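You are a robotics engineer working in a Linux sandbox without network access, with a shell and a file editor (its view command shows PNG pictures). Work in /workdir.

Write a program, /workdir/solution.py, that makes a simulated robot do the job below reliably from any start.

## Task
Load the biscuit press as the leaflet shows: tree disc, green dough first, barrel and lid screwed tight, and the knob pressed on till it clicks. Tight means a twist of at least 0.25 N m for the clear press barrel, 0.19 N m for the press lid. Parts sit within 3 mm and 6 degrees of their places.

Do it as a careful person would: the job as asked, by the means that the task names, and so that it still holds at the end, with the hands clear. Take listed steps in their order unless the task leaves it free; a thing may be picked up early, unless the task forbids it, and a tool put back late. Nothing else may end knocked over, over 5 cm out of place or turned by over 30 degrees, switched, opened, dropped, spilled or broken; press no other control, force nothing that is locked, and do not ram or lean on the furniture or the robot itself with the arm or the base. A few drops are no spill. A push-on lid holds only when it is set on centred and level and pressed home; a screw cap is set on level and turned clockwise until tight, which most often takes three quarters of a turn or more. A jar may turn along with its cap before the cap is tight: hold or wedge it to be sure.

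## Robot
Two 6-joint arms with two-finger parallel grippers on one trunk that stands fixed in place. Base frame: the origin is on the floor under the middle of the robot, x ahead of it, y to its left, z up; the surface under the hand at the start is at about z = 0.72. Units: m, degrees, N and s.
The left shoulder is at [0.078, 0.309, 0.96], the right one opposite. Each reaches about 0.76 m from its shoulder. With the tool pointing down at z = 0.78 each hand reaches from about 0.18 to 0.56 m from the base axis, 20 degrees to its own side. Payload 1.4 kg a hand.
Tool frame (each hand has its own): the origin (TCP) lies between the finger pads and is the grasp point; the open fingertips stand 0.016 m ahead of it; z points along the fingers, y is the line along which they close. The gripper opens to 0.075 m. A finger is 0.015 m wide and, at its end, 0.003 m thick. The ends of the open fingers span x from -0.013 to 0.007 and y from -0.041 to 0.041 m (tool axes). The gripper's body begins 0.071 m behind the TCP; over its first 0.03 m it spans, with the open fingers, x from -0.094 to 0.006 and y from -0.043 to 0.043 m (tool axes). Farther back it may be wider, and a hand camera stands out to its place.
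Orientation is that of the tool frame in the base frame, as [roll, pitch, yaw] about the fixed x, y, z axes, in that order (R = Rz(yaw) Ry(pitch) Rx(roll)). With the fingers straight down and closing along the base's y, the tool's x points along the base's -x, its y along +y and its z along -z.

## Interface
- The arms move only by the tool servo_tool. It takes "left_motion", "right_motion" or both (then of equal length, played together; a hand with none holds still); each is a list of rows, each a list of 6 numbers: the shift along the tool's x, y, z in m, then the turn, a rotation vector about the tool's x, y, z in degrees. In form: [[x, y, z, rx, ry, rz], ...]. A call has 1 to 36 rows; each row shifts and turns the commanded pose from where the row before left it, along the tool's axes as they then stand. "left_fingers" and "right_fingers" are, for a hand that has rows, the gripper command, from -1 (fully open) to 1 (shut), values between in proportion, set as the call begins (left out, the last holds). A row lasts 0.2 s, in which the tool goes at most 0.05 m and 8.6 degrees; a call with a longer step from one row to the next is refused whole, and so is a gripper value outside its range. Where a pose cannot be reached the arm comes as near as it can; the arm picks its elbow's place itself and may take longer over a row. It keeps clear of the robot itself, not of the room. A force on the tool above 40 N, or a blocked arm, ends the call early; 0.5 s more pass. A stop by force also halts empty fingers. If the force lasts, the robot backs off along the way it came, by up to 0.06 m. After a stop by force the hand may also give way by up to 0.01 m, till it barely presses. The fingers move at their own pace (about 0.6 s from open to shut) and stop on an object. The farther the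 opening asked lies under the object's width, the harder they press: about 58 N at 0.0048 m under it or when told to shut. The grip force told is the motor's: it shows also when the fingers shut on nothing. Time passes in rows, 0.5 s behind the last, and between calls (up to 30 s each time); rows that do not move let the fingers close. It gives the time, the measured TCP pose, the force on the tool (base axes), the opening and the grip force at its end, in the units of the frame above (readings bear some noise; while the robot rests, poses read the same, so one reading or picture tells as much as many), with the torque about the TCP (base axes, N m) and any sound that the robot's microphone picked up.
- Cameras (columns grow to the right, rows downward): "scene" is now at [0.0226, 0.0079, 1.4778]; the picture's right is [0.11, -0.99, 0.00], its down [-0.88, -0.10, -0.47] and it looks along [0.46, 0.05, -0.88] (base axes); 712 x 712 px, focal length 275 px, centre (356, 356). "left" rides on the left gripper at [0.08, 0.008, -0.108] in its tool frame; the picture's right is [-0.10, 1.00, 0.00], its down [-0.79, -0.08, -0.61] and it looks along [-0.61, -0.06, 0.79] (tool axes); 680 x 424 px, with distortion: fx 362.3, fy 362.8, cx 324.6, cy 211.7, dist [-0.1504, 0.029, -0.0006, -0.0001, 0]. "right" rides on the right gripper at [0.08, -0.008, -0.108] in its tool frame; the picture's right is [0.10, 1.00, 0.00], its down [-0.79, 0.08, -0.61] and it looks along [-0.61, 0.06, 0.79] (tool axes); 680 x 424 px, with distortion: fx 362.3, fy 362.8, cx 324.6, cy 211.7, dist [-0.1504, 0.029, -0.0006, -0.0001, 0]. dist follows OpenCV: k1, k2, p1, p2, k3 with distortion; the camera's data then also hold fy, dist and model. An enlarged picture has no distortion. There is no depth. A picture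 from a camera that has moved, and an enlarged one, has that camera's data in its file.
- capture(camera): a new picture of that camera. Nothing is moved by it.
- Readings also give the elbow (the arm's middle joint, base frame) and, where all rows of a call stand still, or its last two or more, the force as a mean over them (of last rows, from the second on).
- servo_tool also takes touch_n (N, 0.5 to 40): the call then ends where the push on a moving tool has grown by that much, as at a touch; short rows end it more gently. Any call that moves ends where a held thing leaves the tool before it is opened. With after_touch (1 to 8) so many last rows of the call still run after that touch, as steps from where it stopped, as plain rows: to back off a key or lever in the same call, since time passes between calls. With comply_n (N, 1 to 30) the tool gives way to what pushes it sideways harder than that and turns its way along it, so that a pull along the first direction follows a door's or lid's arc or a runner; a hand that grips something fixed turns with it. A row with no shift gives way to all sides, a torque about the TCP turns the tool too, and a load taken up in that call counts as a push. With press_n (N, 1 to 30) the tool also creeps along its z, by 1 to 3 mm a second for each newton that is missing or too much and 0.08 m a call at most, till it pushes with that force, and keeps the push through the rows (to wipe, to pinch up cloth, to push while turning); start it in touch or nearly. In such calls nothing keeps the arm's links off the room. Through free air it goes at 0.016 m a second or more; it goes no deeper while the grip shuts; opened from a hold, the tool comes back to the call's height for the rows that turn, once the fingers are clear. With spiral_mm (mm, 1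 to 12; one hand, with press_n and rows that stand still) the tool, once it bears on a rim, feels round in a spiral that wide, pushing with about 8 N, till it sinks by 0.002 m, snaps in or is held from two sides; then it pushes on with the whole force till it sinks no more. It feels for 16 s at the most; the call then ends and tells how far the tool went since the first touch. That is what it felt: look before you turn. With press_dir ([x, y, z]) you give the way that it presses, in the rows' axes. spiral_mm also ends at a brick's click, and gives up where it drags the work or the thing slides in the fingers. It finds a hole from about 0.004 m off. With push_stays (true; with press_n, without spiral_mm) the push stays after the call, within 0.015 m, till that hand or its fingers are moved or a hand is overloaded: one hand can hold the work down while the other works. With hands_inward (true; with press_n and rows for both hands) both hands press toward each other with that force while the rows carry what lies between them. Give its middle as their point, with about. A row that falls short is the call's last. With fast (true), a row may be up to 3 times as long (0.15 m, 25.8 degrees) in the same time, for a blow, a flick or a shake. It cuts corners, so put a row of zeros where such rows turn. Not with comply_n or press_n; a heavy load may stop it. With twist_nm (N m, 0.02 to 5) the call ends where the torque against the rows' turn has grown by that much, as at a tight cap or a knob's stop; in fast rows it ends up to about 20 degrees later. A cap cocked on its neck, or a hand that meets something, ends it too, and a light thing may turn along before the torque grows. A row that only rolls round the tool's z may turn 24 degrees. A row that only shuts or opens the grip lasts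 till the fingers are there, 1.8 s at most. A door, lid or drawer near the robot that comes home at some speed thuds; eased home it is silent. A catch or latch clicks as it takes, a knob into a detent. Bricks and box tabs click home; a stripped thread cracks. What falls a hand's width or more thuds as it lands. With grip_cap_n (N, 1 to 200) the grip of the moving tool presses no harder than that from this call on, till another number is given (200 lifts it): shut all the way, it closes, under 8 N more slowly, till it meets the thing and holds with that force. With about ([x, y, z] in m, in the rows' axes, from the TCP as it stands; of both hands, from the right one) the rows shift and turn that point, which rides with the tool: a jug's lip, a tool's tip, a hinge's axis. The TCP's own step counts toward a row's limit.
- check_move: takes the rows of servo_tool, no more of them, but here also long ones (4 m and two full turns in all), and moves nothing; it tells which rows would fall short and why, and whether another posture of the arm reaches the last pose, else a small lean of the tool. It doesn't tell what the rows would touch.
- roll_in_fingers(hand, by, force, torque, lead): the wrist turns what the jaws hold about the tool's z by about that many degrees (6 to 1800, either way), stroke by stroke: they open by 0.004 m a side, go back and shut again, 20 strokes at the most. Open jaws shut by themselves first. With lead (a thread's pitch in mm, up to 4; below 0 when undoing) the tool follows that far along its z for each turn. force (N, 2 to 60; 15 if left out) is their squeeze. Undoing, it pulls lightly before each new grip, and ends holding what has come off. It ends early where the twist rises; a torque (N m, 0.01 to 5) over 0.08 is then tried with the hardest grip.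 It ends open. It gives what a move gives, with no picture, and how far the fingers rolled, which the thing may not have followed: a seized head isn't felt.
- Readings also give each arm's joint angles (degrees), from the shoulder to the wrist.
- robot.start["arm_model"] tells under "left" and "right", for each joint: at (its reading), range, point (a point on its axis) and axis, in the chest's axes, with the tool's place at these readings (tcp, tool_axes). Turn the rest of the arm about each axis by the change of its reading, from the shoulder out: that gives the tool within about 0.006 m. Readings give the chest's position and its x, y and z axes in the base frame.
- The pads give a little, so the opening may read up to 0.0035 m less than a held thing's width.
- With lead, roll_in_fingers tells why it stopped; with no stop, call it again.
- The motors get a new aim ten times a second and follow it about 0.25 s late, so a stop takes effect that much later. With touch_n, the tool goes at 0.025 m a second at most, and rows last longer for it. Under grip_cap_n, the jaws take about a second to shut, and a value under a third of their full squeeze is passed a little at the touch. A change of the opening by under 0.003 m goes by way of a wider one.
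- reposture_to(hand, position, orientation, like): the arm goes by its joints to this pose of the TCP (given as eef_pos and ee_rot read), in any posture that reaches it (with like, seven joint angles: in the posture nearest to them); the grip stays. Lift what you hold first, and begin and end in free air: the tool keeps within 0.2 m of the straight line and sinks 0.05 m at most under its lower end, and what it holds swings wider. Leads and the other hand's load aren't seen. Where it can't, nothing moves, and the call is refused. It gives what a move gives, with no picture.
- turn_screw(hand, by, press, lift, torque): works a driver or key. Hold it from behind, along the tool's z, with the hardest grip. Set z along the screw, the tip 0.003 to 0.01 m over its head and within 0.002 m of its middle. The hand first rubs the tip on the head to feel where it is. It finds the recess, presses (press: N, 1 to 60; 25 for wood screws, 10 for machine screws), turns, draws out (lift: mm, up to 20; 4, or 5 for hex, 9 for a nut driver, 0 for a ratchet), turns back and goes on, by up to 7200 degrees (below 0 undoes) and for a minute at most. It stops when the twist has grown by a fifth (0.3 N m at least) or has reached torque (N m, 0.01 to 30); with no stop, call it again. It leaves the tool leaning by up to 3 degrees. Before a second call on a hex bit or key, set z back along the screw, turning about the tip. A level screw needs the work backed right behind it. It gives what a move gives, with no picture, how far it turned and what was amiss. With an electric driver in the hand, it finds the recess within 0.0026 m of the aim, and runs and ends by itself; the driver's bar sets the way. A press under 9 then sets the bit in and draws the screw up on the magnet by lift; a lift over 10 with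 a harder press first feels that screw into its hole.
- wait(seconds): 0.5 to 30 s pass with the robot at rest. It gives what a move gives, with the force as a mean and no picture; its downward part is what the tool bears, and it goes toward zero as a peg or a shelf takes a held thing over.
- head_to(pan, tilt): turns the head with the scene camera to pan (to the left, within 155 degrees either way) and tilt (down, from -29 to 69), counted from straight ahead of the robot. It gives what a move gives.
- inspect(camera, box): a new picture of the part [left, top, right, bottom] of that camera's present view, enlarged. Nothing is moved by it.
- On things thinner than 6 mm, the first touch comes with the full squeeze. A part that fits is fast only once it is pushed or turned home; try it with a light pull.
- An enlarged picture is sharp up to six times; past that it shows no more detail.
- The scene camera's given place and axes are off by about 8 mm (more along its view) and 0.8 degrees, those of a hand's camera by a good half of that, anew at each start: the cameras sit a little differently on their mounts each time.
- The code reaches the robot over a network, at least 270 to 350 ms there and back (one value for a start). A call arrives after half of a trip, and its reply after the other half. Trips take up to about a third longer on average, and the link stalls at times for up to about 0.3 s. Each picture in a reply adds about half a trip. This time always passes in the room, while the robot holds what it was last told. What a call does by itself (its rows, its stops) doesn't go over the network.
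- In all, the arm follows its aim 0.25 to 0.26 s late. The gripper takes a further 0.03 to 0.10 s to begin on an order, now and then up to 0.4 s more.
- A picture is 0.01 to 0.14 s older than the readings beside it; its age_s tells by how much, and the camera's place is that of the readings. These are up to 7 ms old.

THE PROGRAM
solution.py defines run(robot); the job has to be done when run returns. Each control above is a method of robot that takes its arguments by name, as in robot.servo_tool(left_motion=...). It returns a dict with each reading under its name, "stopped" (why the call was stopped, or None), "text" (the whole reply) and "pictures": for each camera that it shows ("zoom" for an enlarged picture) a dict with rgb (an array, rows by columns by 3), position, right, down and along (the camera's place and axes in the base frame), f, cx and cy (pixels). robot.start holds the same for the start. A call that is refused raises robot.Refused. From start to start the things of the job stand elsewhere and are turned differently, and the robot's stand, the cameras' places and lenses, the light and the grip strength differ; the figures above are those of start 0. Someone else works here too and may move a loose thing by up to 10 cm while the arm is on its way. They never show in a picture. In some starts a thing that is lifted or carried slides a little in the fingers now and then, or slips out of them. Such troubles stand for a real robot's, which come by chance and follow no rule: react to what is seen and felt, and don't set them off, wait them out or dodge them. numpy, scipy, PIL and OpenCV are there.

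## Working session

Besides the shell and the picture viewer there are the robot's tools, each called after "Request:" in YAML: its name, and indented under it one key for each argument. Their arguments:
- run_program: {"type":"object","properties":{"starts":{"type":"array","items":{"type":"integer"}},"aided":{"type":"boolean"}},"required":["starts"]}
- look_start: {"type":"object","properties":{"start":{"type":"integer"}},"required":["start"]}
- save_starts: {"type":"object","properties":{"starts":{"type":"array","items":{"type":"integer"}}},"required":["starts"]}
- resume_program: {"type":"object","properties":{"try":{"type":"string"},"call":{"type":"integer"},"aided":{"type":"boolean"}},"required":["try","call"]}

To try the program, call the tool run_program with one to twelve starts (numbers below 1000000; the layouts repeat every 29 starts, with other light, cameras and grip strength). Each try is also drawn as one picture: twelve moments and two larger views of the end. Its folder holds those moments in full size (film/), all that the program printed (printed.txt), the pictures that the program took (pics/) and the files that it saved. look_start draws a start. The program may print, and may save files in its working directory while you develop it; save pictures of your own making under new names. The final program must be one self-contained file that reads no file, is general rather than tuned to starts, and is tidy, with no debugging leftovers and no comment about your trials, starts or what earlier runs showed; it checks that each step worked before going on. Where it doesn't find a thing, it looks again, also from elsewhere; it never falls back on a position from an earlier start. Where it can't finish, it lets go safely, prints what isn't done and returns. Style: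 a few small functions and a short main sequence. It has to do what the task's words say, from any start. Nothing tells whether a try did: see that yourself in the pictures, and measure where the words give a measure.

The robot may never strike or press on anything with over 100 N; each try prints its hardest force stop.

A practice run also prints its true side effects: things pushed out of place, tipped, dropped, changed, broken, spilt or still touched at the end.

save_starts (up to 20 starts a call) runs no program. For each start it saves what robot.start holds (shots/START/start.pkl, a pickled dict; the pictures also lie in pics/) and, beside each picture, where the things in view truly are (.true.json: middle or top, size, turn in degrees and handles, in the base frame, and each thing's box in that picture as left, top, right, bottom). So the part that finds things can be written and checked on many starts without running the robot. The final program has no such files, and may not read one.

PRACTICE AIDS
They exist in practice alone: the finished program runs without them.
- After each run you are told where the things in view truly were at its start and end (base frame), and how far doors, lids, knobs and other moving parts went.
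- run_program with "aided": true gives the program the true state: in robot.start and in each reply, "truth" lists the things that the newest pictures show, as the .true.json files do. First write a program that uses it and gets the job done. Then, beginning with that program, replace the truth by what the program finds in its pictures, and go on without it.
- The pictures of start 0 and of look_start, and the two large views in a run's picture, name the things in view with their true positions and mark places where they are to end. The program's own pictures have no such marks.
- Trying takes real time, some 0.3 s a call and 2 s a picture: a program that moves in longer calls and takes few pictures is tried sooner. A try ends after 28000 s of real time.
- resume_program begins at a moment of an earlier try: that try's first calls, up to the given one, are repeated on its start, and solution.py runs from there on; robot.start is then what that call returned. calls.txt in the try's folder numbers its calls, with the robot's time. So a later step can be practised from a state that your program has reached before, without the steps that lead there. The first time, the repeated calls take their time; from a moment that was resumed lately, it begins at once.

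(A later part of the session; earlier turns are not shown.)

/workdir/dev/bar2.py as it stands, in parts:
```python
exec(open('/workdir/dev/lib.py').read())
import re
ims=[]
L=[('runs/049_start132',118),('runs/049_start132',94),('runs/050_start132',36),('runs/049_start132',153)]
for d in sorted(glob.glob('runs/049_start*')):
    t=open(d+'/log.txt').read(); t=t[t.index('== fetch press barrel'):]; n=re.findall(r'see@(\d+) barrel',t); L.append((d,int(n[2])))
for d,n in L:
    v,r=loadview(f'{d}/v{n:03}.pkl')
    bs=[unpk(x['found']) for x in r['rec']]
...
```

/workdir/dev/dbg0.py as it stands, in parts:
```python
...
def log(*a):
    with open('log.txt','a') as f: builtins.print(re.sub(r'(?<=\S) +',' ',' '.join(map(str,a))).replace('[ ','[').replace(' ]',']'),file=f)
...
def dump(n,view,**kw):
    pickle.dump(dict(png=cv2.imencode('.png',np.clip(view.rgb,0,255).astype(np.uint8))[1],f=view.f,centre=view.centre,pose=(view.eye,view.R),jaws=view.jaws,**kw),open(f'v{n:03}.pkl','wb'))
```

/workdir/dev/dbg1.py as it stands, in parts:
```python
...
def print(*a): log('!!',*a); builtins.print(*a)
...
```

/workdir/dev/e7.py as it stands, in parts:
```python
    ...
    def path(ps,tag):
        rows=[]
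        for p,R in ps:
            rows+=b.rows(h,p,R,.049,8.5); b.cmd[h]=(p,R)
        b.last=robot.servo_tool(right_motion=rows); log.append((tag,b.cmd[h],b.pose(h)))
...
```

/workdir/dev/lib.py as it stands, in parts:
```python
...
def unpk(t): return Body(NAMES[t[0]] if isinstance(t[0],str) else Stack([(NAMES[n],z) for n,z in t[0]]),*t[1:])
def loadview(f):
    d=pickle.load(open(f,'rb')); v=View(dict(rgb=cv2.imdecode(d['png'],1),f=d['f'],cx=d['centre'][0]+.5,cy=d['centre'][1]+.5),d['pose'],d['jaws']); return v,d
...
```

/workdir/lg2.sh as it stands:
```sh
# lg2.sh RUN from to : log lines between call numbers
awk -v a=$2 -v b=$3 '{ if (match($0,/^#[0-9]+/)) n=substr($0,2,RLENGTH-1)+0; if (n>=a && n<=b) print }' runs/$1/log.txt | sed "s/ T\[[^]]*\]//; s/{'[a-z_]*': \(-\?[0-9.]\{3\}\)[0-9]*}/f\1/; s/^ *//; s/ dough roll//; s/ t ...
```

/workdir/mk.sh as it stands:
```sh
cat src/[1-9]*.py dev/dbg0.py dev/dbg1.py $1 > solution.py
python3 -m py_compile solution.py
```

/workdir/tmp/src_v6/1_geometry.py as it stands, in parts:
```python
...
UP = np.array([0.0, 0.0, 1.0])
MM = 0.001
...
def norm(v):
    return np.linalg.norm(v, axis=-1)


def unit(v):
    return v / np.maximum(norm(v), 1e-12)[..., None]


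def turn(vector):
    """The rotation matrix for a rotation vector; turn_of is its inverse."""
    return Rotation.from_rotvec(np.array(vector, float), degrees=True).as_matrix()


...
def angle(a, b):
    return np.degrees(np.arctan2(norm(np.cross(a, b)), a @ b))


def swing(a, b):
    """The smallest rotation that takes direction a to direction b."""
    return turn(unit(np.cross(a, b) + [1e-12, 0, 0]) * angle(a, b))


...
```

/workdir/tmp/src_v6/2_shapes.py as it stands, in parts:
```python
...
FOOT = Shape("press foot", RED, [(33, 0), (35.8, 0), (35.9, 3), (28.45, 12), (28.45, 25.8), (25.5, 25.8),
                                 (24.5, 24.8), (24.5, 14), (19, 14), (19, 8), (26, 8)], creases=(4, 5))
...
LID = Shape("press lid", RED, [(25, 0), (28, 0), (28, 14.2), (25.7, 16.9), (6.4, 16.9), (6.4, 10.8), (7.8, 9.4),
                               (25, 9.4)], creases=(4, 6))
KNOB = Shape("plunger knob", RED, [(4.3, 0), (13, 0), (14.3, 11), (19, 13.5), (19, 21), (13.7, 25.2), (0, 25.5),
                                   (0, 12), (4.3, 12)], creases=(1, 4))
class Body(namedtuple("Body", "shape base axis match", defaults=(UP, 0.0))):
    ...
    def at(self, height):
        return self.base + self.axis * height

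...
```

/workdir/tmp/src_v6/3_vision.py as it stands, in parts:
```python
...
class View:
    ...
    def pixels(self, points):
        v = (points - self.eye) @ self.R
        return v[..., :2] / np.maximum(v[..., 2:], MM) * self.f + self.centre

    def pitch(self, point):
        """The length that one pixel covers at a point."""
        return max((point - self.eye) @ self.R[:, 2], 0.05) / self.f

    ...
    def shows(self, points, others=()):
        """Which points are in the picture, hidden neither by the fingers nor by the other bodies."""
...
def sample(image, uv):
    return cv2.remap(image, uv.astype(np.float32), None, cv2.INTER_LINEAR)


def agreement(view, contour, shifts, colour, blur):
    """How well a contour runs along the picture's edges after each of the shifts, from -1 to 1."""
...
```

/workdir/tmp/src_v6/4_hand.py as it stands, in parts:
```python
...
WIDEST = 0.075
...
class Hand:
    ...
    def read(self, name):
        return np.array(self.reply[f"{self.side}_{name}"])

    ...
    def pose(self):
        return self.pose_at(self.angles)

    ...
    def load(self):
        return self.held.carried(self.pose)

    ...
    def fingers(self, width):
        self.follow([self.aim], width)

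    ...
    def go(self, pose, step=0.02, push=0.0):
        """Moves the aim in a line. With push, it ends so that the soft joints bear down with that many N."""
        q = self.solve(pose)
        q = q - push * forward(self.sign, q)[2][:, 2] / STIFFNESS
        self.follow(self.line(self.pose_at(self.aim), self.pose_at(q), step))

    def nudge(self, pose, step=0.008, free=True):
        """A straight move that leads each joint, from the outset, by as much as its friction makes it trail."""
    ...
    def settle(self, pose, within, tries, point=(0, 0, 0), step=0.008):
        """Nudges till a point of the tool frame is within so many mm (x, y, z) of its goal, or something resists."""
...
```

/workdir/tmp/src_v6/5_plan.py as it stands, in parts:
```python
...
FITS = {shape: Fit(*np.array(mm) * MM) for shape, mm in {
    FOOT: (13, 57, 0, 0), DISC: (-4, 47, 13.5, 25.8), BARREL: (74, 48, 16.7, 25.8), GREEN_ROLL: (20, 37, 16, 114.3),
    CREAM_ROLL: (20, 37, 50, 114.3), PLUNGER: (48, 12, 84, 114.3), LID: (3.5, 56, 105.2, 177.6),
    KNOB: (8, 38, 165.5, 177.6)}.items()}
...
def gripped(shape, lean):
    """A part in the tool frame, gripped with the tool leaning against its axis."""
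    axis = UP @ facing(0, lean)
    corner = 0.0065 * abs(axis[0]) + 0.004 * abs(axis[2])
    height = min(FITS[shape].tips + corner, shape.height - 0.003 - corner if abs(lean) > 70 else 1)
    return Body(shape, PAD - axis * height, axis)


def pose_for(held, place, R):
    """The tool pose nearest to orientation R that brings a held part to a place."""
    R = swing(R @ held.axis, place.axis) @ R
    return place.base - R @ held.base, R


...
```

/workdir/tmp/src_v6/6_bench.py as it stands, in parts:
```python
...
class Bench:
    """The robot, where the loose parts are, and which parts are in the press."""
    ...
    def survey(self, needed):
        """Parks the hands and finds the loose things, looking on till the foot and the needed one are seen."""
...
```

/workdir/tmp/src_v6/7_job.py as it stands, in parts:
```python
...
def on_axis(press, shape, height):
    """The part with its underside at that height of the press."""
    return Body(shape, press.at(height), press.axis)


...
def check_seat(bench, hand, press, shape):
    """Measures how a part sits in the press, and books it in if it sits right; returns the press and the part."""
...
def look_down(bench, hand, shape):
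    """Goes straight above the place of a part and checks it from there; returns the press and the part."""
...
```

View /workdir/tmp/m.png

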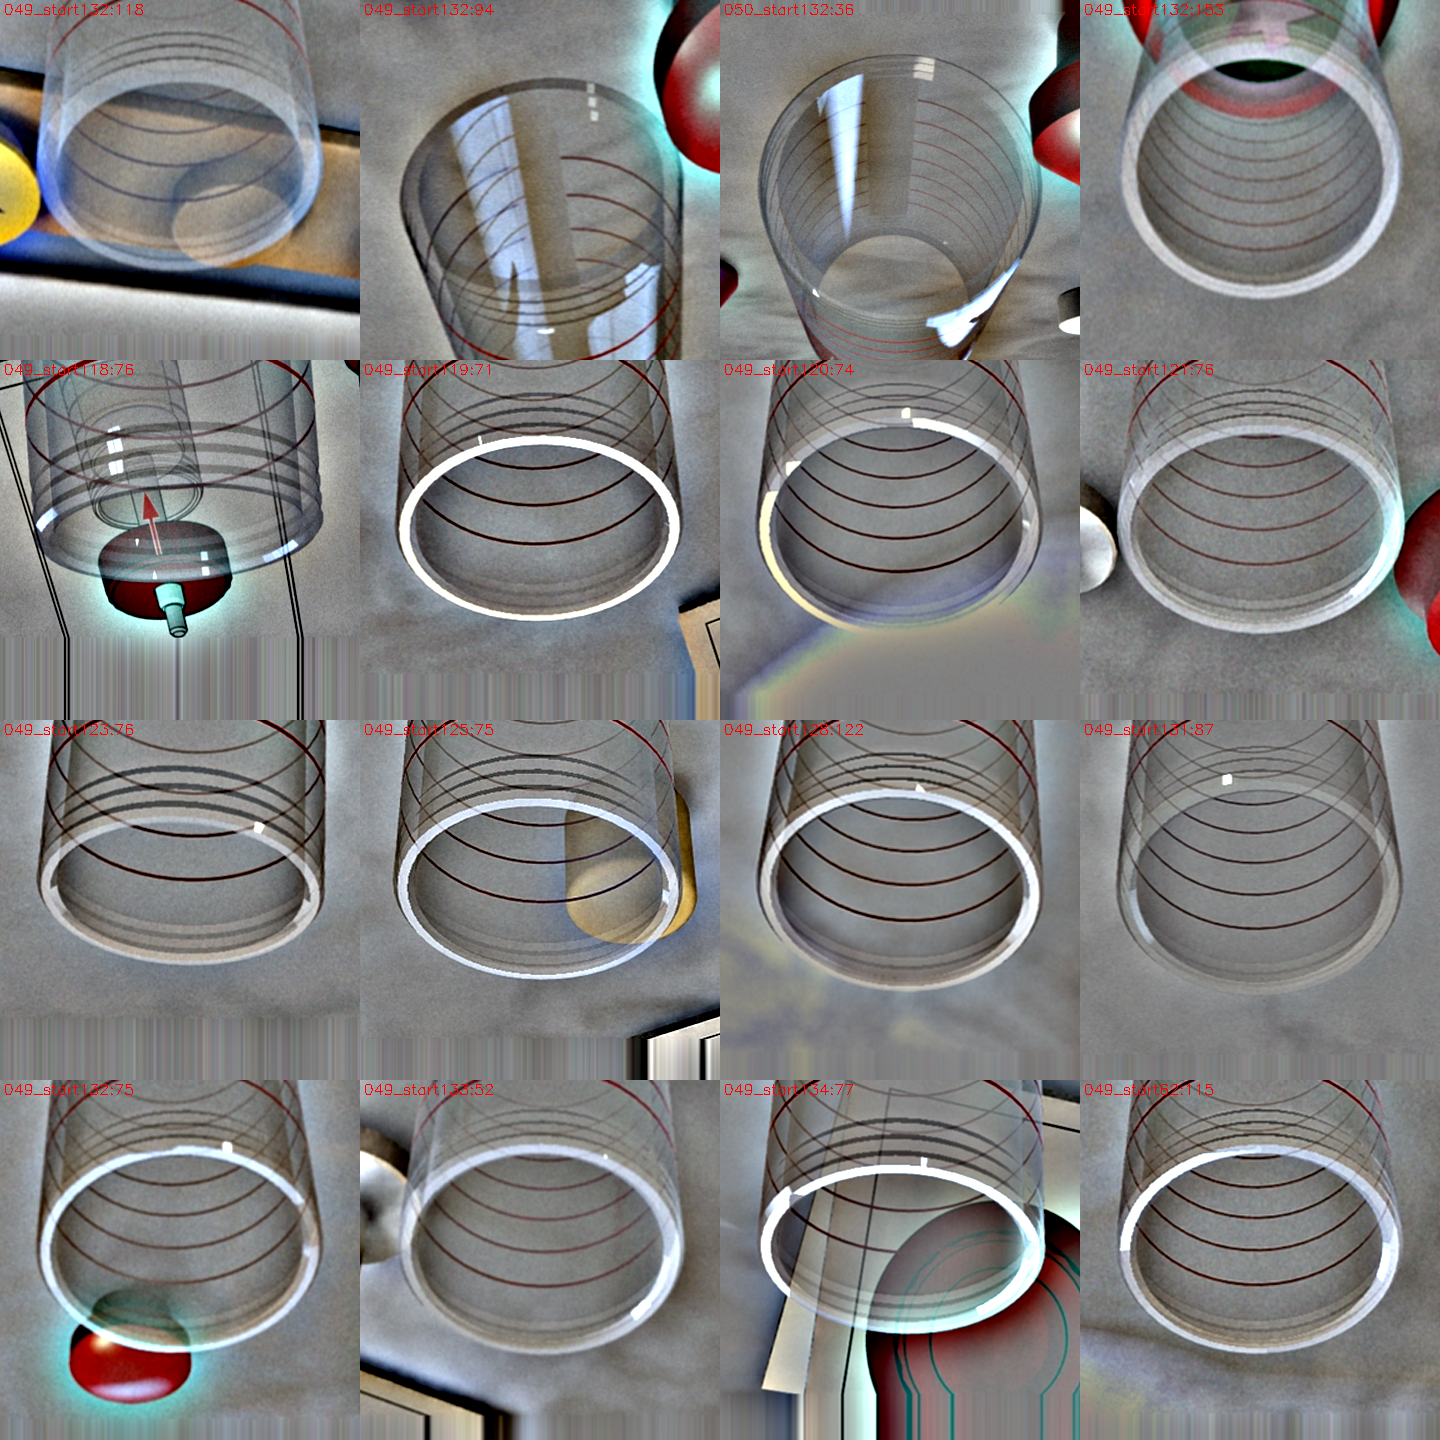

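```bash
cd /workdir && cat > dev/bar3.py <<'EOF'
exec(open('/workdir/dev/lib.py').read())
import re
ims=[]
L=[('runs/049_start132',n) for n in (91,94,102,115,118,128,131,139,145,154,157)]+[('runs/050_start132',n) for n in (15,22,29,36)]
for d in sorted(glob.glob('runs/049_start*'))[:8]:
    t=open(d+'/log.txt').read(); t=t[t.index('== fetch press barrel'):]; n=re.findall(r'see@(\d+) barrel',t); L+=[(d,int(n[k])) for k in (2,4,7)]
for d,n in L:
    v,r=loadview(f'{d}/v{n:03}.pkl')
    b=[unpk(x['found']) for x in r['rec'] if x['found'][0]=='barrel'][-1]
    e=v.eye-b.base; e=unit(e-b.axis*(e@b.axis))
    zs=np.arange(62,106,.1)*MM; dirs=turn(np.linspace(-40,40,36)[:,None]*b.axis)@e
    P=b.base+zs[:,None,None]*b.axis+dirs[None]*23.8*MM
    im=sample(v.rgb,v.pixels(P))[::-1,:,::-1]
    im=np.clip(128+(im-np.median(im,(0,1)))*5,0,255).astype(np.uint8).copy()
    el=90-angle(v.eye-b.at(.093),b.axis)
    im=np.vstack([im,np.zeros((50,36,3),np.uint8)])
    cv2.putText(im,f'{n}',(0,455),0,.4,(0,255,255),1); cv2.putText(im,f'{el:.0f}',(0,470),0,.4,(0,255,255),1);cv2.putText(im,d[14:],(0,485),0,.4,(0,255,255),1); im[:,-1]=0; ims.append(im)
im=np.hstack(ims)
for z in (79,89,98): im[int((106-z)*10),::6]=(0,255,0)
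cv2.imwrite('tmp/m.png',cv2.resize(im,None,fx=1.1,fy=1.8))
EOF
python3 dev/bar3.py
```

```text
(no output)
```

View /workdir/tmp/m.png

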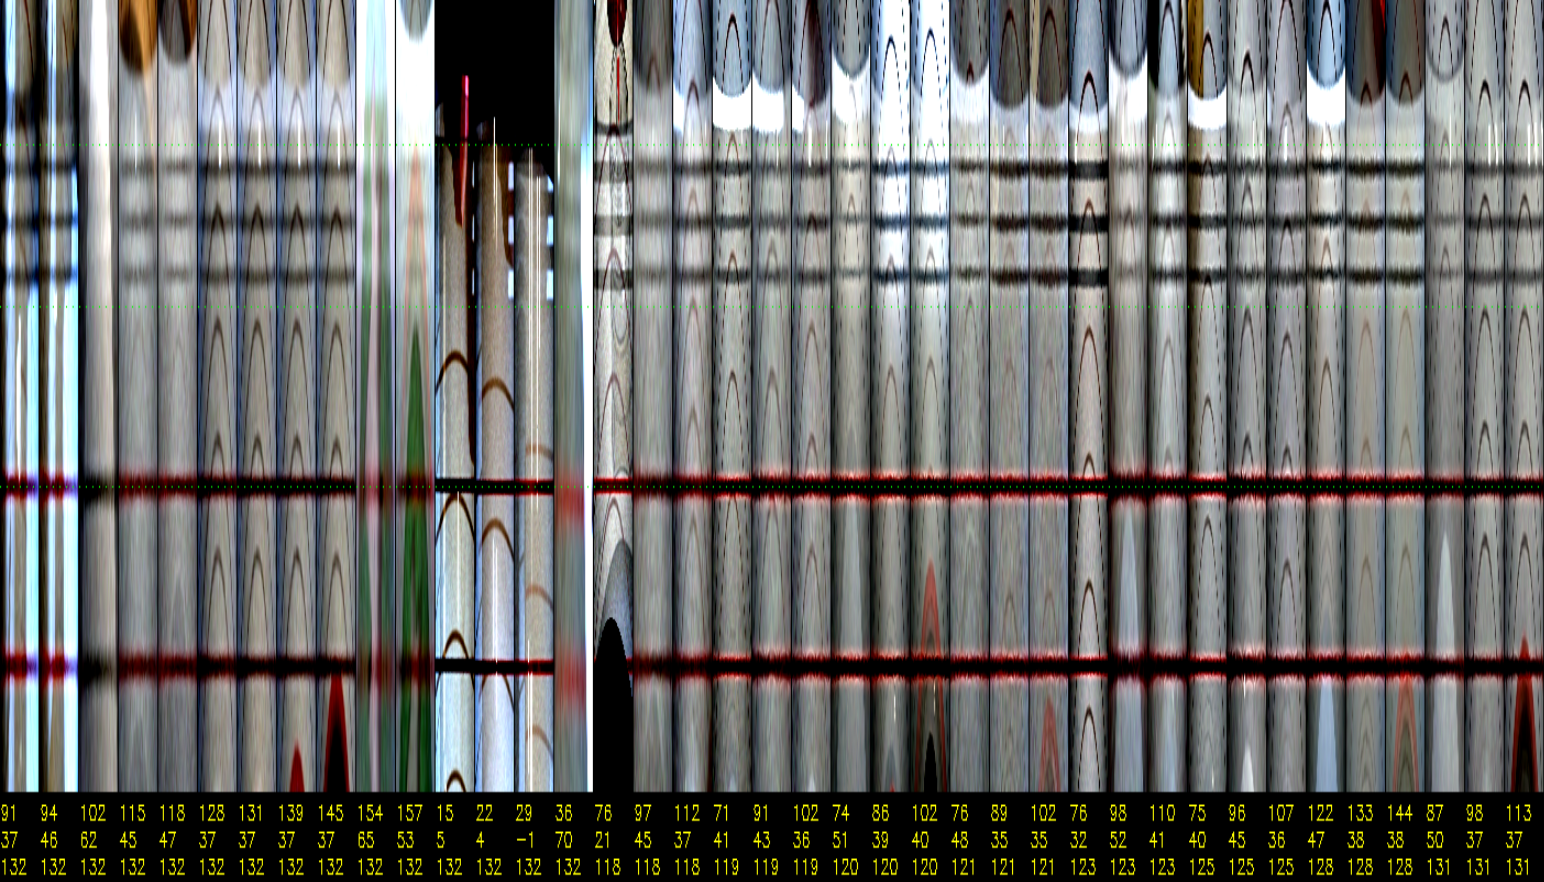

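```bash
cd /workdir && cat > dev/xlid.py <<'EOF'

def _run(robot):
    bench = Bench(robot)
    for s in FITS:
        if s not in (FOOT,KNOB): bench.loaded[s]=FITS[s].seat
    bench.survey(LID); hand=bench.hands[0]; held=gripped(LID,0)
    (press, part), R = look_down(bench, hand, LID), hand.pose[1]
    hand.nudge(pose_for(held, on_axis(press, LID, bench.loaded[LID] + 0.002), R), 0.015)
    press, part = check_seat(bench, hand, press, LID)
    for up,twist in ((0.005,0),(0.008,40),(0.004,-60)):
        hand.settle(pose_for(held, part._replace(axis=press.axis), R), (1.5, 1.5, 1.5), 5)
        hand.fingers(0); p,R1=hand.pose
        hand.nudge((p+UP*0.011,R1),0.002)
        for z in np.arange(0.009,up-0.0041,-0.001): hand.nudge((p+UP*z,R1),0.0005)
        hand.go((hand.pose[0],turn(UP*twist)@R1),0.002)
        hand.go((hand.pose[0],R1),0.002)
        hand.fingers(WIDEST)
        press, part = check_seat(bench, hand, press, LID)
EOF
sh mk.sh dev/xlid.py
```

```text
(no output)
```

Request:
resume_program:
  try: "049_start132"
  call: 498
  aided: true

```text
start 132: the program crashed; ended at 897 s after 57 calls; force stops 0; side effects: press lid is still touched; picture: runs/051_start132/film.png
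truly, at the start (base frame, m): biscuit press foot middle [0.403, 0.056, 0.733], turned -32.0 degrees; tree disc middle [0.42, 0.419, 0.741], turned -92.0 degrees; green dough roll middle [0.52, 0.229, 0.737], turned 67.0 degrees; cream dough roll middle [0.212, 0.32, 0.737], turned -97.0 degrees; press plunger middle [0.504, -0.046, 0.767], turned 88.0 degrees; clear press barrel middle [0.336, 0.208, 0.769], turned -102.0 degrees; press lid middle [0.583, 0.131, 0.728], turned 134.0 degrees; plunger knob middle [0.439, 0.149, 0.733], turned -179.0 degrees; star disc middle [0.417, 0.339, 0.741], turned -92.0 degrees; disc holder middle [0.42, 0.419, 0.73], turned -2.0 degrees; dough board middle [0.51, 0.41, 0.724], turned 0.0 degrees; heart disc middle [0.423, 0.499, 0.741], turned -92.0 degrees
truly, at the end (base frame, m): biscuit press foot middle [0.318, 0.008, 0.733], turned -155.0 degrees; tree disc middle [0.318, 0.007, 0.735], turned 40.0 degrees; green dough roll middle [0.317, 0.009, 0.754], turned -25.0 degrees; cream dough roll middle [0.318, 0.01, 0.788], turned -126.0 degrees; press plunger middle [0.318, 0.008, 0.852], turned 130.0 degrees; clear press barrel middle [0.318, 0.008, 0.786], turned 66.0 degrees; press lid middle [0.318, 0.008, 0.838], turned 74.0 degrees; plunger knob middle [0.44, 0.15, 0.733], turned -179.0 degrees; icing pen pack middle [0.4, -0.74, 0.75], turned -95.0 degrees; sprinkle tin middle [0.31, -0.78, 0.753], turned -90.0 degrees; ginger star pack middle [0.495, -0.745, 0.753], turned -86.0 degrees; star disc middle [0.417, 0.339, 0.741], turned -92.0 degrees; red pizza box inner wall middle [0.41, -0.856, 0.741], turned to -0.0 degrees (shut 90.0, open 0.0); disc holder middle [0.42, 0.419, 0.73], turned -2.0 degrees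; red pizza box wall top middle [0.41, -0.885, 0.741], turned to -0.0 degrees (shut 90.0, open 0.0)
truly, parts that move: red pizza box inner wall turns from 90 (shut) to 0 (open) degrees: -0 at the start, -0 to -0 on the way, -0 at the end; red pizza box wall top turns from 90 (shut) to 0 (open) degrees: -0 at the start, -0 to -0 on the way, -0 at the end
Traceback (most recent call last):
  File "solution.py", line 1528, in run
    import time; SPY=Spy(robot); t0=time.time(); _run(SPY); log('real',round(time.time()-t0),'cpu',round(time.process_time()))
                                                 ~~~~^^^^^
  File "solution.py", line 1550, in _run
    hand.go((hand.pose[0],turn(UP*twist)@R1),0.002)
    ~~~~~~~^^^^^^^^^^^^^^^^^^^^^^^^^^^^^^^^^^^^^^^^
  File "solution.py", line 592, in go
    q = self.solve(pose)
  File "solution.py", line 587, in solve
    raise Trouble("a pose is out of reach")
<run_path>.Trouble: a pose is out of reach
```

```bash
cd /workdir && sh lg2.sh 051_start132 8 60 200
```

```text
#9 every row is in reach
#10 l [330.9 20.8 954.6] F[0 0 -1] w74.7 g0 
#11 every row is in reach
#12 l [328.8 18.9 918.7] F[1 0 1] w74.7 g0 
see@13 foot [321.8 -11.8 723.9] a[-2.3 -2.5] m0.43 d [-2.8 -30. 3.9]
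see@13 press [321.7 -11.9 724.1] a[-2.7 -2.4] m0.63 d [-0.1 -0.1 0.2]
drift [0. 0. 0.] -> [-20.8 -10.9 3.5] offs [0. 0. 0. 3.4 0.5 -0.]
see@14 press [304.1 7.3 723.9] a[0.2 -0.1] m0.67 d [0.3 -0. 0.4]
see@14 lid [303.9 7.4 829.3] a[-0.4 0.1] m0.73 d [0. 0.5 -2.]
SEAT [0. 0.5 105.4] tilt 0.7 0.73
#16 l [312.6 -0.5 845.9] F[1 1 1] w74.7 g0 
see@17 press [304.8 4.3 724.] a[0. -0.2] m0.67 d [0.7 -3. 0.1]
see@17 lid [304.7 4.9 829.] a[0.3 -1.] m0.80 d [0.2 0.7 -2.5]
SEAT [0.2 0.7 105.] tilt 0.9 0.8
#18 l [313.5 -3.5 845.6] F[0 0 -1] w74.7 g0 
#19 l [314. -4.4 846.5] F[1 0 0] w74.7 g0 
#20 l [313.7 -4.5 846.6] F[-1 0 -2] w74.7 g0 
#21 l [315.4 -4. 847.1] F[0 1 -1] w74.7 g0 
#22 l [314.6 -5.1 848.2] F[-1 1 -1] w74.7 g0 
#23 l [314.9 -5.3 848.6] F[0 1 0] w54.8 g56 f1.0 |lid [318, 8, 834] y74.0 t0
#25 l [314.4 -4.7 852.6] F[-1 0 0] w54.8 g55 |barrel [318, 8, 786] y66.0 t180 |lid [318, 8, 837] y74.0 t0
#27 l [314.5 -5.2 855.4] F[0 0 -1] w54.8 g55 |lid [318, 8, 840] y74.0 t1
#28 l [315. -5.4 855.2] F[2 -2 0] w54.8 g55 
#29 l [314.7 -5. 854.4] F[2 -2 0] w54.8 g55 |lid [318, 8, 839] y74.0 t1
#30 l [314.8 -5. 853.4] F[1 0 0] w54.8 g56 |lid [318, 8, 839] y74.0 t0
#31 l [314.7 -5.1 851.6] F[2 -1 0] w54.8 g55 |lid [318, 8, 837] y74.0 t0
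#33 l [314.6 -5. 851.6] F[2 -2 -1] w54.8 g55 |foot [318, 7, 733] y-155.0 t0
#34 l [315.6 -4.9 851.4] F[1 -1 0] w54.8 g55 
#36 l [314.7 -5. 850.9] F[1 -1 0] w54.8 g55 |lid [318, 8, 836] y74.0 t0
#38 l [314.2 -5.3 848.7] F[2 -2 -1] w54.8 g55 |lid [318, 8, 834] y74.0 t0
#39 l [314.9 -4.2 848.2] F[0 0 0] w54.8 g55 
#40 l [315.1 -4.2 848.3] F[-1 0 0] w54.8 g55 |foot [318, 7, 733] y-154.0 t0
#41 l [314.9 -3.9 848.2] F[-1 0 0] w74.7 g0 f-1.0 |lid [318, 8, 833] y74.0 t0
see@42 press [306. 6.3 723.8] a[0.3 -0.2] m0.73 d [1.2 2. -0.2]
see@42 lid [305.2 6.4 829.] a[0. -0.5] m0.82 d [-0.4 0.5 -2.3]
SEAT [-0.4 0.5 105.2] tilt 0.4 0.82
#43 l [315.2 -4.2 848.3] F[0 0 0] w54.8 g55 f1.0 |foot [318, 7, 733] y-155.0 t0 |lid [318, 8, 834] y74.0 t1
#45 l [315.5 -3.8 855.6] F[1 -1 -1] w54.8 g54 |lid [318, 8, 840] y74.0 t0
#47 l [315.3 -5. 857.1] F[2 -2 0] w54.8 g55 |lid [318, 8, 842] y74.0 t1
#49 l [315.9 -3.7 855.8] F[1 -1 -1] w54.8 g55 |tree [318, 7, 735] y40.0 t0 |lid [318, 8, 841] y74.0 t1
#51 l [314.6 -4.6 856.8] F[2 -2 1] w54.8 g55 
#53 l [315.3 -3.9 853.9] F[0 0 -1] w54.8 g55 |barrel [318, 8, 786] y66.0 t180 |lid [318, 8, 839] y74.0 t1
#55 l [315. -4.1 853.6] F[-1 0 1] w54.8 g55 
#57 l [314.6 -4.1 853.2] F[-2 1 1] w54.8 g55 |foot [318, 8, 733] y-155.0 t0
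```

```bash
cd /workdir && cat > dev/bar4.py <<'EOF'
exec(open('/workdir/dev/lib.py').read())
import re
ims=[]
L=[('runs/049_start132',n) for n in (91,94,102,115,118,128,131,139,145,154,157)]+[('runs/050_start132',n) for n in (36,)]
for d in sorted(glob.glob('runs/049_start*')):
    t=open(d+'/log.txt').read(); t=t[t.index('== fetch press barrel'):]; n=re.findall(r'see@(\d+) barrel',t); L+=[(d,int(n[k])) for k in (0,2)]
for d,n in L:
    v,r=loadview(f'{d}/v{n:03}.pkl')
    b=[unpk(x['found']) for x in r['rec'] if x['found'][0]=='barrel'][-1]
    dirs=turn(np.arange(0,360,2.)[:,None]*b.axis)@swing(UP,b.axis)[:,0]
    g=cv2.GaussianBlur(np.log(v.rgb.mean(2)+20),(0,0),.8)
    E=np.zeros((50,60))
    for i,z in enumerate(np.arange(100,95,-.1)[:50]):
        for j,rr in enumerate(np.arange(19,25,.1)[:60]):
            P=b.at(z*MM)+dirs*rr*MM; uv=v.pixels(P); t=unit(np.roll(uv,1,0)-np.roll(uv,-1,0)); nn=t[:,::-1]*[1,-1]
            e=(sample(g,(uv+nn)[None])-sample(g,(uv-nn)[None]))[0]
            e=np.convolve(np.r_[e[-3:],e,e[:3]],np.ones(7)/7,'valid')
            ok=v.shows(P); E[i,j]=np.sqrt(abs(e[ok])).mean()
    im=cv2.applyColorMap(np.uint8((E-E.min())/np.ptp(E)*255),cv2.COLORMAP_JET); im=cv2.resize(im,None,fx=4,fy=4,interpolation=cv2.INTER_NEAREST)
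    for rr,z in((20.5,98),(21.5,98),(20.5,97),(23.5,98)): cv2.circle(im,(int((rr-19)*40+2),int((100-z)*40+2)),2,(0,0,0),-1)
    cv2.putText(im,f'{d[14:]}:{n} el{90-angle(v.eye-b.at(.098),b.axis):.0f} {v.pitch(b.at(.098))*1e3:.2f}',(3,14),0,.5,(255,255,255),1); im[:,-1]=0; im[-1]=0; ims.append(im)
while len(ims)%6: ims.append(ims[0]*0)
cv2.imwrite('tmp/m.png',np.vstack([np.hstack(ims[i:i+6]) for i in range(0,len(ims),6)]))
EOF
time python3 dev/bar4.py; grep -c "left the tool" runs/04[269]_start*/log.txt | tr '\n' ' '; grep -l "|barrel \[[^]]*\] y[^ ]* t\(8\|9\)[0-9]" runs/*/log.txt
```

```text
runs/042_start0/log.txt:0 runs/042_start12/log.txt:0 runs/042_start15/log.txt:1 runs/042_start16/log.txt:0 runs/042_start17/log.txt:0 runs/042_start18/log.txt:0 runs/042_start30/log.txt:0 runs/042_start31/log.txt:0 runs/042_start32/log.txt:0 runs/042_start7/log.txt:0 runs/046_start58/log.txt:1 runs/046_start59/log.txt:1 runs/046_start60/log.txt:2 runs/046_start62/log.txt:0 runs/046_start63/log.txt:0 runs/046_start64/log.txt:0 runs/046_start66/log.txt:0 runs/046_start67/log.txt:0 runs/046_start68/log.txt:0 runs/046_start69/log.txt:1 runs/046_start71/log.txt:0 runs/046_start72/log.txt:0 runs/049_start118/log.txt:0 runs/049_start119/log.txt:0 runs/049_start120/log.txt:0 runs/049_start121/log.txt:0 runs/049_start123/log.txt:0 runs/049_start125/log.txt:0 runs/049_start128/log.txt:1 runs/049_start131/log.txt:1 runs/049_start132/log.txt:1 runs/049_start133/log.txt:0 runs/049_start134/log.txt:1 runs/049_start62/log.txt:0 runs/017_start11/log.txt
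runs/024_start14/log.txt
runs/033_start2/log.txt
runs/036_start1/log.txt
runs/036_start11/log.txt
runs/036_start2/log.txt
runs/036_start3/log.txt
runs/036_start5/log.txt
runs/036_start8/log.txt
runs/043_start33/log.txt
runs/043_start35/log.txt
runs/043_start36/log.txt
runs/043_start38/log.txt
runs/043_start39/log.txt
runs/043_start41/log.txt
runs/043_start44/log.txt
runs/049_start132/log.txt
real	0m19.922s
user	0m19.578s
sys	0m0.193s
```

View /workdir/tmp/m.png

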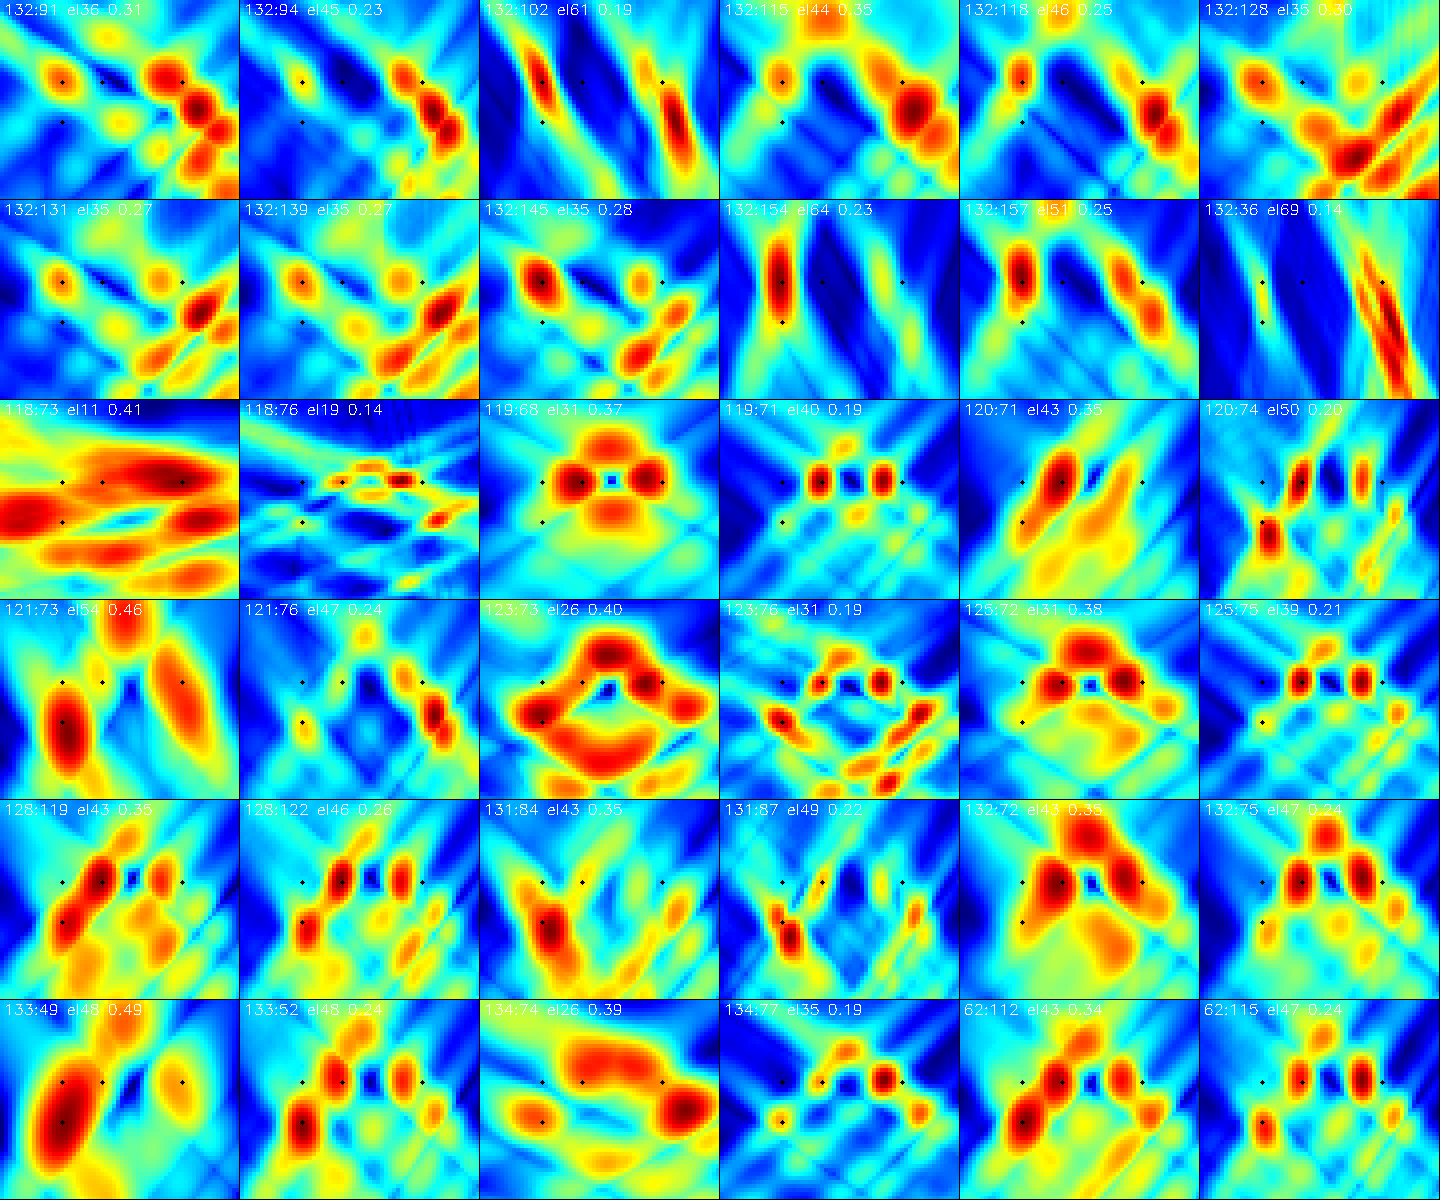

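```bash
cd /workdir && cat > dev/bar5.py <<'EOF'
exec(open('/workdir/dev/lib.py').read())
import re
def b1(view,barrel):
    ring = turn(np.arange(0, 360, 2)[:, None] * barrel.axis) @ swing(UP, barrel.axis)[:, 0]
    e=[]
    for radius, height in ((20.5, 98), (21.5, 98), (20.5, 97)):
        points = barrel.at(height * MM) + ring * radius * MM
        normals = unit(np.cross(np.cross(barrel.axis, ring), points - view.eye)); ok=view.shows(points)
        e.append(agreement(view,(points[ok],normals[ok],None),np.zeros((1,3)),None,0.5)[0])
    return (e[1]+e[2])/2-e[0]
def b2(view,barrel):
    ring = turn(np.arange(0, 360, 1)[:, None] * barrel.axis) @ swing(UP, barrel.axis)[:, 0]
    e=[]
    for radius, height in ((20.5, 98), (21.5, 98), (20.5, 97)):
        points = barrel.at(height * MM) + ring * radius * MM
        step = 0.2*MM*unit(np.cross(np.cross(barrel.axis, ring), points - view.eye))
        a,b=sample(view.rgb,view.pixels(np.array([points+step,points-step])))
        e.append(np.sqrt(norm(((a-b)*view.shows(points)[:,None]).reshape(-1,15,3).mean(1))).mean())
    return np.log((e[1]+e[2])/2/e[0])
out=[]
for d in sorted(glob.glob('runs/0[345]*_start*')):
    if not os.path.exists(d+'/log.txt'): continue
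    t=open(d+'/log.txt').read()
    for m in {m[1]:m for m in re.finditer(r'see@(\d+) barrel',t)}.values():
        n=int(m[1])
        if not os.path.exists(f'{d}/v{n:03}.pkl'): continue
        r=pickle.load(open(f'{d}/v{n:03}.pkl','rb'))
        bs=[unpk(x['found']) for x in r['rec'] if x['found'][0]=='barrel']
        if not bs: continue
        b=bs[-1]
        tl=re.findall(r'\|barrel \[[^]]*\] y\S+ t(\d+)',t[:m.start()]); tl=int(tl[-1]) if tl else 0
        held=r['jaws'][2]<0.06
        el=90-angle(r['pose'][0]-b.at(.098),b.axis)
        if held or b.match<0.4 or el<5: continue
        later=[int(x) for x in re.findall(r'\|barrel \[[^]]*\] y\S+ t(\d+)',t[m.start():]) if abs(int(x)-90)>80]
        up=tl if abs(tl-90)>60 else later[0] if later else -1
        v,_=loadview(f'{d}/v{n:03}.pkl')
        out.append((d[5:],n,tl,up,round(el),round(v.pitch(b.at(.098))*1e3,2),round(b.match,2),round(float(b1(v,b)),3),round(float(b2(v,b)),3)))
pickle.dump(out,open('tmp/bev.pkl','wb'))
print(len(out))
for o in out:
    if o[2]>20: print(*o)
N=[o for o in out if o[2]<=20]
for k in (7,8):
    print('worst',k)
    for o in sorted(N,key=lambda o:o[k])[:14]: print(*o)
    print(np.percentile([o[k] for o in N],[1,5,25,50,75]))
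EOF
time python3 dev/bar5.py
```

```text
571
036_start11 169 180 180 43 0.35 0.69 -0.199 -0.888
036_start11 172 180 180 47 0.24 0.75 -0.354 -0.977
036_start11 194 180 180 44 0.34 0.72 -0.174 -0.856
036_start11 197 180 180 48 0.24 0.76 -0.363 -1.081
036_start11 220 180 180 43 0.35 0.71 -0.176 -0.837
036_start11 223 180 180 48 0.24 0.76 -0.389 -1.11
036_start11 243 180 180 44 0.34 0.71 -0.179 -0.879
036_start11 246 180 180 47 0.25 0.77 -0.351 -0.991
037_start1 40 180 180 41 0.28 0.68 -0.356 -0.865
037_start1 49 180 180 62 0.24 0.72 -0.385 -1.047
037_start1 52 180 180 48 0.25 0.78 -0.427 -1.138
038_start1 52 180 180 41 0.28 0.67 -0.369 -0.824
038_start1 61 180 180 62 0.24 0.72 -0.384 -1.07
038_start1 64 180 180 48 0.25 0.76 -0.428 -1.113
038_start1 89 180 180 50 0.25 0.74 -0.412 -1.146
038_start1 114 180 180 50 0.25 0.72 -0.397 -1.131
038_start1 139 180 180 50 0.26 0.7 -0.396 -1.127
038_start1 156 180 180 48 0.26 0.73 -0.407 -1.107
043_start33 420 90 179 36 0.26 0.82 -0.503 -1.269
043_start33 425 90 179 39 0.24 0.81 -0.526 -1.175
043_start39 404 90 176 40 0.26 0.72 -0.335 -1.086
043_start39 409 90 176 39 0.24 0.71 -0.357 -1.15
043_start44 297 90 175 41 0.27 0.82 -0.197 -0.803
043_start44 300 90 175 52 0.23 0.48 -0.22 -0.511
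049_start132 91 90 179 36 0.31 0.72 -0.34 -0.877
049_start132 94 90 179 45 0.23 0.72 -0.379 -0.872
049_start132 115 180 180 44 0.35 0.64 -0.235 -0.697
049_start132 118 180 180 46 0.25 0.67 -0.419 -0.936
049_start132 145 180 180 35 0.28 0.8 -0.325 -0.861
049_start132 154 180 180 64 0.23 0.63 -0.415 -0.871
049_start132 157 180 180 51 0.25 0.66 -0.424 -0.959
049_start132 184 180 180 51 0.25 0.69 -0.422 -0.984
049_start132 210 180 180 53 0.25 0.64 -0.406 -0.933
049_start132 236 180 180 51 0.25 0.66 -0.421 -1.003
049_start132 253 180 180 50 0.26 0.66 -0.419 -0.969
049_start132 272 180 180 50 0.26 0.65 -0.395 -0.939
worst 7
038_start1 16 0 0 51 0.24 0.73 -0.407 -0.946
037_start1 16 0 0 51 0.24 0.71 -0.403 -0.947
033_start2 98 0 0 17 0.16 0.89 -0.318 -0.717
050_start132 34 0 0 69 0.21 0.6 -0.161 -0.484
032_start0 106 0 0 28 0.16 0.79 -0.096 -0.207
037_start1 13 0 0 47 0.48 0.7 -0.068 -0.534
038_start1 13 0 0 46 0.48 0.69 -0.065 -0.505
033_start2 93 0 0 6 0.26 0.81 -0.058 -0.211
032_start0 103 0 0 16 0.41 0.7 -0.057 -0.198
032_start0 151 0 0 48 0.23 0.73 -0.054 -0.172
033_start1 80 0 0 38 0.49 0.74 -0.026 -0.052
032_start0 148 0 0 43 0.34 0.71 -0.014 -0.457
042_start30 130 0 0 66 0.23 0.69 -0.014 0.218
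042_start16 127 0 0 64 0.24 0.7 -0.002 0.285
[-0.067   0.0294  0.165   0.222   0.2615]
worst 8
037_start1 16 0 0 51 0.24 0.71 -0.403 -0.947
038_start1 16 0 0 51 0.24 0.73 -0.407 -0.946
033_start2 98 0 0 17 0.16 0.89 -0.318 -0.717
037_start1 13 0 0 47 0.48 0.7 -0.068 -0.534
038_start1 13 0 0 46 0.48 0.69 -0.065 -0.505
050_start132 34 0 0 69 0.21 0.6 -0.161 -0.484
032_start0 148 0 0 43 0.34 0.71 -0.014 -0.457
033_start2 93 0 0 6 0.26 0.81 -0.058 -0.211
032_start0 106 0 0 28 0.16 0.79 -0.096 -0.207
032_start0 103 0 0 16 0.41 0.7 -0.057 -0.198
032_start0 151 0 0 48 0.23 0.73 -0.054 -0.172
033_start1 80 0 0 38 0.49 0.74 -0.026 -0.052
046_start60 100 0 0 11 0.43 0.8 0.037 -0.035
042_start31 72 0 0 10 0.42 0.81 0.023 -0.028
[-0.4748  0.2709  0.5305  0.654   0.761 ]
real	0m13.104s
user	0m12.185s
sys	0m0.347s
```

```bash
cd /workdir && python3 - <<'EOF'
exec(open('dev/ed.py').read())
print(open('dev/ed.py').read())
EOF
sh lg2.sh 049_start128 285 345 220 | grep -v "see@"
```

```text
def sub(f,*pairs):
    s=open(f).read()
    for a,b in zip(pairs[::2],pairs[1::2]):
        assert s.count(a)==1,(f,a,s.count(a)); s=s.replace(a,b)
    open(f,'w').write(s)
def cut(f,a,b,new):
    s=open(f).read(); i=s.index(a); j=s.index(b,i) if b else len(s); open(f,'w').write(s[:i]+new+s[j:])

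#286 l [360.2 -67.4 872.1] F[-1 0 0] w34.9 g53 |green [371, -50, 841] y-127.0 t1
OFF [-0.3 -0.5 102.5] tilt 1.4
#288 l [360. -67.7 872.6] F[1 -1 -1] w34.9 g53 |green [371, -50, 840] y-127.0 t1
#289 l [360.4 -67.2 872.2] F[0 0 0] w74.8 g0 f-1.0 heard: thud |green [371, -50, 754] y-127.0 t0
DOUGH 0.91
SEAT [-0. 0. 16.] tilt 0.0 0.91
#292 l [335.3 528.9 967.7] F[2 1 1] w74.8 g0 f-1.0 
survey@295 cream154 plunger157 lid145 knob144 star150 heart141 foot143
GRIP l 35 s42
== fetch cream
#297 l [238.2 177. 866.8] F[0 0 0] w66.8 g0 f-0.7 
#299 l [237.7 175.5 809.8] F[1 1 1] w66.8 g0 
drift [-40.2 -5.1 8.3] -> [-41.7 -1.5 4.2] offs [0. 0. 0. 6. -0.5 -3.1]
GRIP l 0 s43
#302 l [203.5 141.6 885.] F[2 -1 0] w66.8 g0 
#303 left hand would fall short: row 3, 4, 5, 6 (row 3: the arm would meet the robot's body; short by 0.005 m and 0.0 degrees; no clear posture reaches the last pose from here; it does with the tool turned
#304 l [205.2 138.4 853.3] F[1 0 1] w66.8 g0 left hand out of reach, approached as far as the arm can: row 3 (row 3: the arm would meet the robot's body; short by 0.005 m and 0.0 degrees) 
#306 left hand would fall short: row 3, 4, 5, 6, 7, 8, 9 (row 3: the arm would meet the robot's body; short by 0.008 m and 0.0 degrees; no clear posture reaches the last pose from here; it does with the to
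#307 l [206.1 140.1 850.] F[0 0 2] w66.8 g0 left hand out of reach, approached as far as the arm can: row 2 (row 2: the arm would meet the robot's body; short by 0.004 m and 0.0 degrees) 
#308 left hand would fall short: row 2, 3, 4, 5, 6, 7, 8, 9 (row 2: the arm would meet the robot's body; short by 0.007 m and 0.0 degrees; no clear posture reaches the last pose from here; it does with the
#309 l [205.9 140.1 849.4] F[0 0 1] w66.8 g0 left hand out of reach, approached as far as the arm can: row 2 (row 2: the arm would meet the robot's body; short by 0.007 m and 0.0 degrees) 
#310 left hand would fall short: row 2, 3, 4, 5, 6, 7, 8, 9, 10, 11, 12, 13 (row 2: the arm would meet the robot's body; short by 0.005 m and 0.0 degrees; no clear posture reaches the last pose from here; 
#311 l [206.9 137.8 848.5] F[2 0 0] w66.8 g0 left hand out of reach, approached as far as the arm can: row 2 (row 2: the arm would meet the robot's body; short by 0.004 m and 0.0 degrees) 
#312 left hand would fall short: row 2, 3, 4, 5, 6, 7, 8, 9, 10, 11, 12, 13 (row 2: the arm would meet the robot's body; short by 0.005 m and 0.0 degrees; no clear posture reaches the last pose from here; 
#313 l [207.7 137.2 848.1] F[0 -1 1] w66.8 g0 left hand out of reach, approached as far as the arm can: row 2 (row 2: the arm would meet the robot's body; short by 0.005 m and 0.0 degrees) 
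#314 left hand would fall short: row 2, 3, 4, 5, 6, 7, 8, 9, 10, 11, 12, 13 (row 2: the arm would meet the robot's body; short by 0.004 m and 0.0 degrees; no clear posture reaches the last pose from here; 
#315 l [208.6 134.7 847.] F[0 0 0] w66.8 g0 left hand out of reach, approached as far as the arm can: row 2 (row 2: the arm would meet the robot's body; short by 0.005 m and 0.0 degrees) 
#316 left hand would fall short: row 2, 3, 4, 5, 6, 7, 8, 9, 10, 11, 12 (row 2: the arm would meet the robot's body; short by 0.004 m and 0.0 degrees; no clear posture reaches the last pose from here; it d
#317 l [208.4 133.3 845.9] F[1 -1 1] w66.8 g0 left hand out of reach, approached as far as the arm can: row 2 (row 2: the arm would meet the robot's body; short by 0.004 m and 0.0 degrees) 
#318 left hand would fall short: row 2, 3, 4, 5, 6, 7, 8, 9, 10, 11, 12 (row 2: the arm would meet the robot's body; short by 0.007 m and 0.0 degrees; no clear posture reaches the last pose from here; it d
#319 l [207.8 132.7 845.4] F[0 0 0] w66.8 g0 left hand out of reach, approached as far as the arm can: row 2 (row 2: the arm would meet the robot's body; short by 0.007 m and 0.0 degrees) 
#320 left hand would fall short: row 2, 3, 4, 5, 6, 7, 8, 9, 10, 11, 12 (row 2: the arm would meet the robot's body; short by 0.004 m and 0.0 degrees; no clear posture reaches the last pose from here; it d
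#321 l [208. 130.5 844.6] F[1 0 -1] w66.8 g0 left hand out of reach, approached as far as the arm can: row 2 (row 2: the arm would meet the robot's body; short by 0.004 m and 0.0 degrees) 
#322 l [207.9 130.6 844.6] F[1 -2 0] w0.0 g41 f1.0 
!! the fingers missed the cream
#323 l [207.8 130.6 844.6] F[1 0 1] w15.0 g0 f0.6 
#325 l [342.5 517.2 966.9] F[-2 -1 0] w74.6 g0 f-1.0 
#326 l [333.8 526.6 967.5] F[1 1 1] w74.6 g0 
survey@329 cream151 plunger159 lid145 knob143 star150 heart141 foot144
GRIP l 35 s41
== fetch cream
#331 l [237.4 181.4 868.1] F[1 1 0] w66.6 g0 f-0.7 
#333 l [232.7 177.9 805.8] F[0 0 2] w66.6 g0 
drift [-41.5 -1.3 4.2] -> [-41.3 -1.1 3.9] offs [0. 0. 0. 5.9 -0.3 -2.9]
GRIP l 35 s40
#336 l [215.2 159.7 890.4] F[2 0 1] w66.6 g0 
#337 left hand would fall short: row 5, 6 (row 5: the arm would meet the robot's body; short by 0.02 m and 0.0 degrees; no clear posture reaches the last pose from here; it does with the tool turned by [-5
!! a pose is out of reach
#339 l [330. 523.2 971.3] F[-1 -2 -1] w74.6 g0 f-1.0 
survey@342 cream153 plunger158 lid145 knob144 star151 heart141 foot139
GRIP l 0 s36
== fetch cream
#344 l [205.6 142.1 887.1] F[1 -1 1] w66.6 g0 f-0.7 
#345 left hand would fall short: row 4, 5, 6 (row 4: the arm would meet the robot's body; short by 0.016 m and 0.0 degrees; no clear posture reaches the last pose from here; it does with the tool turned by
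!! a pose is out of reach
```

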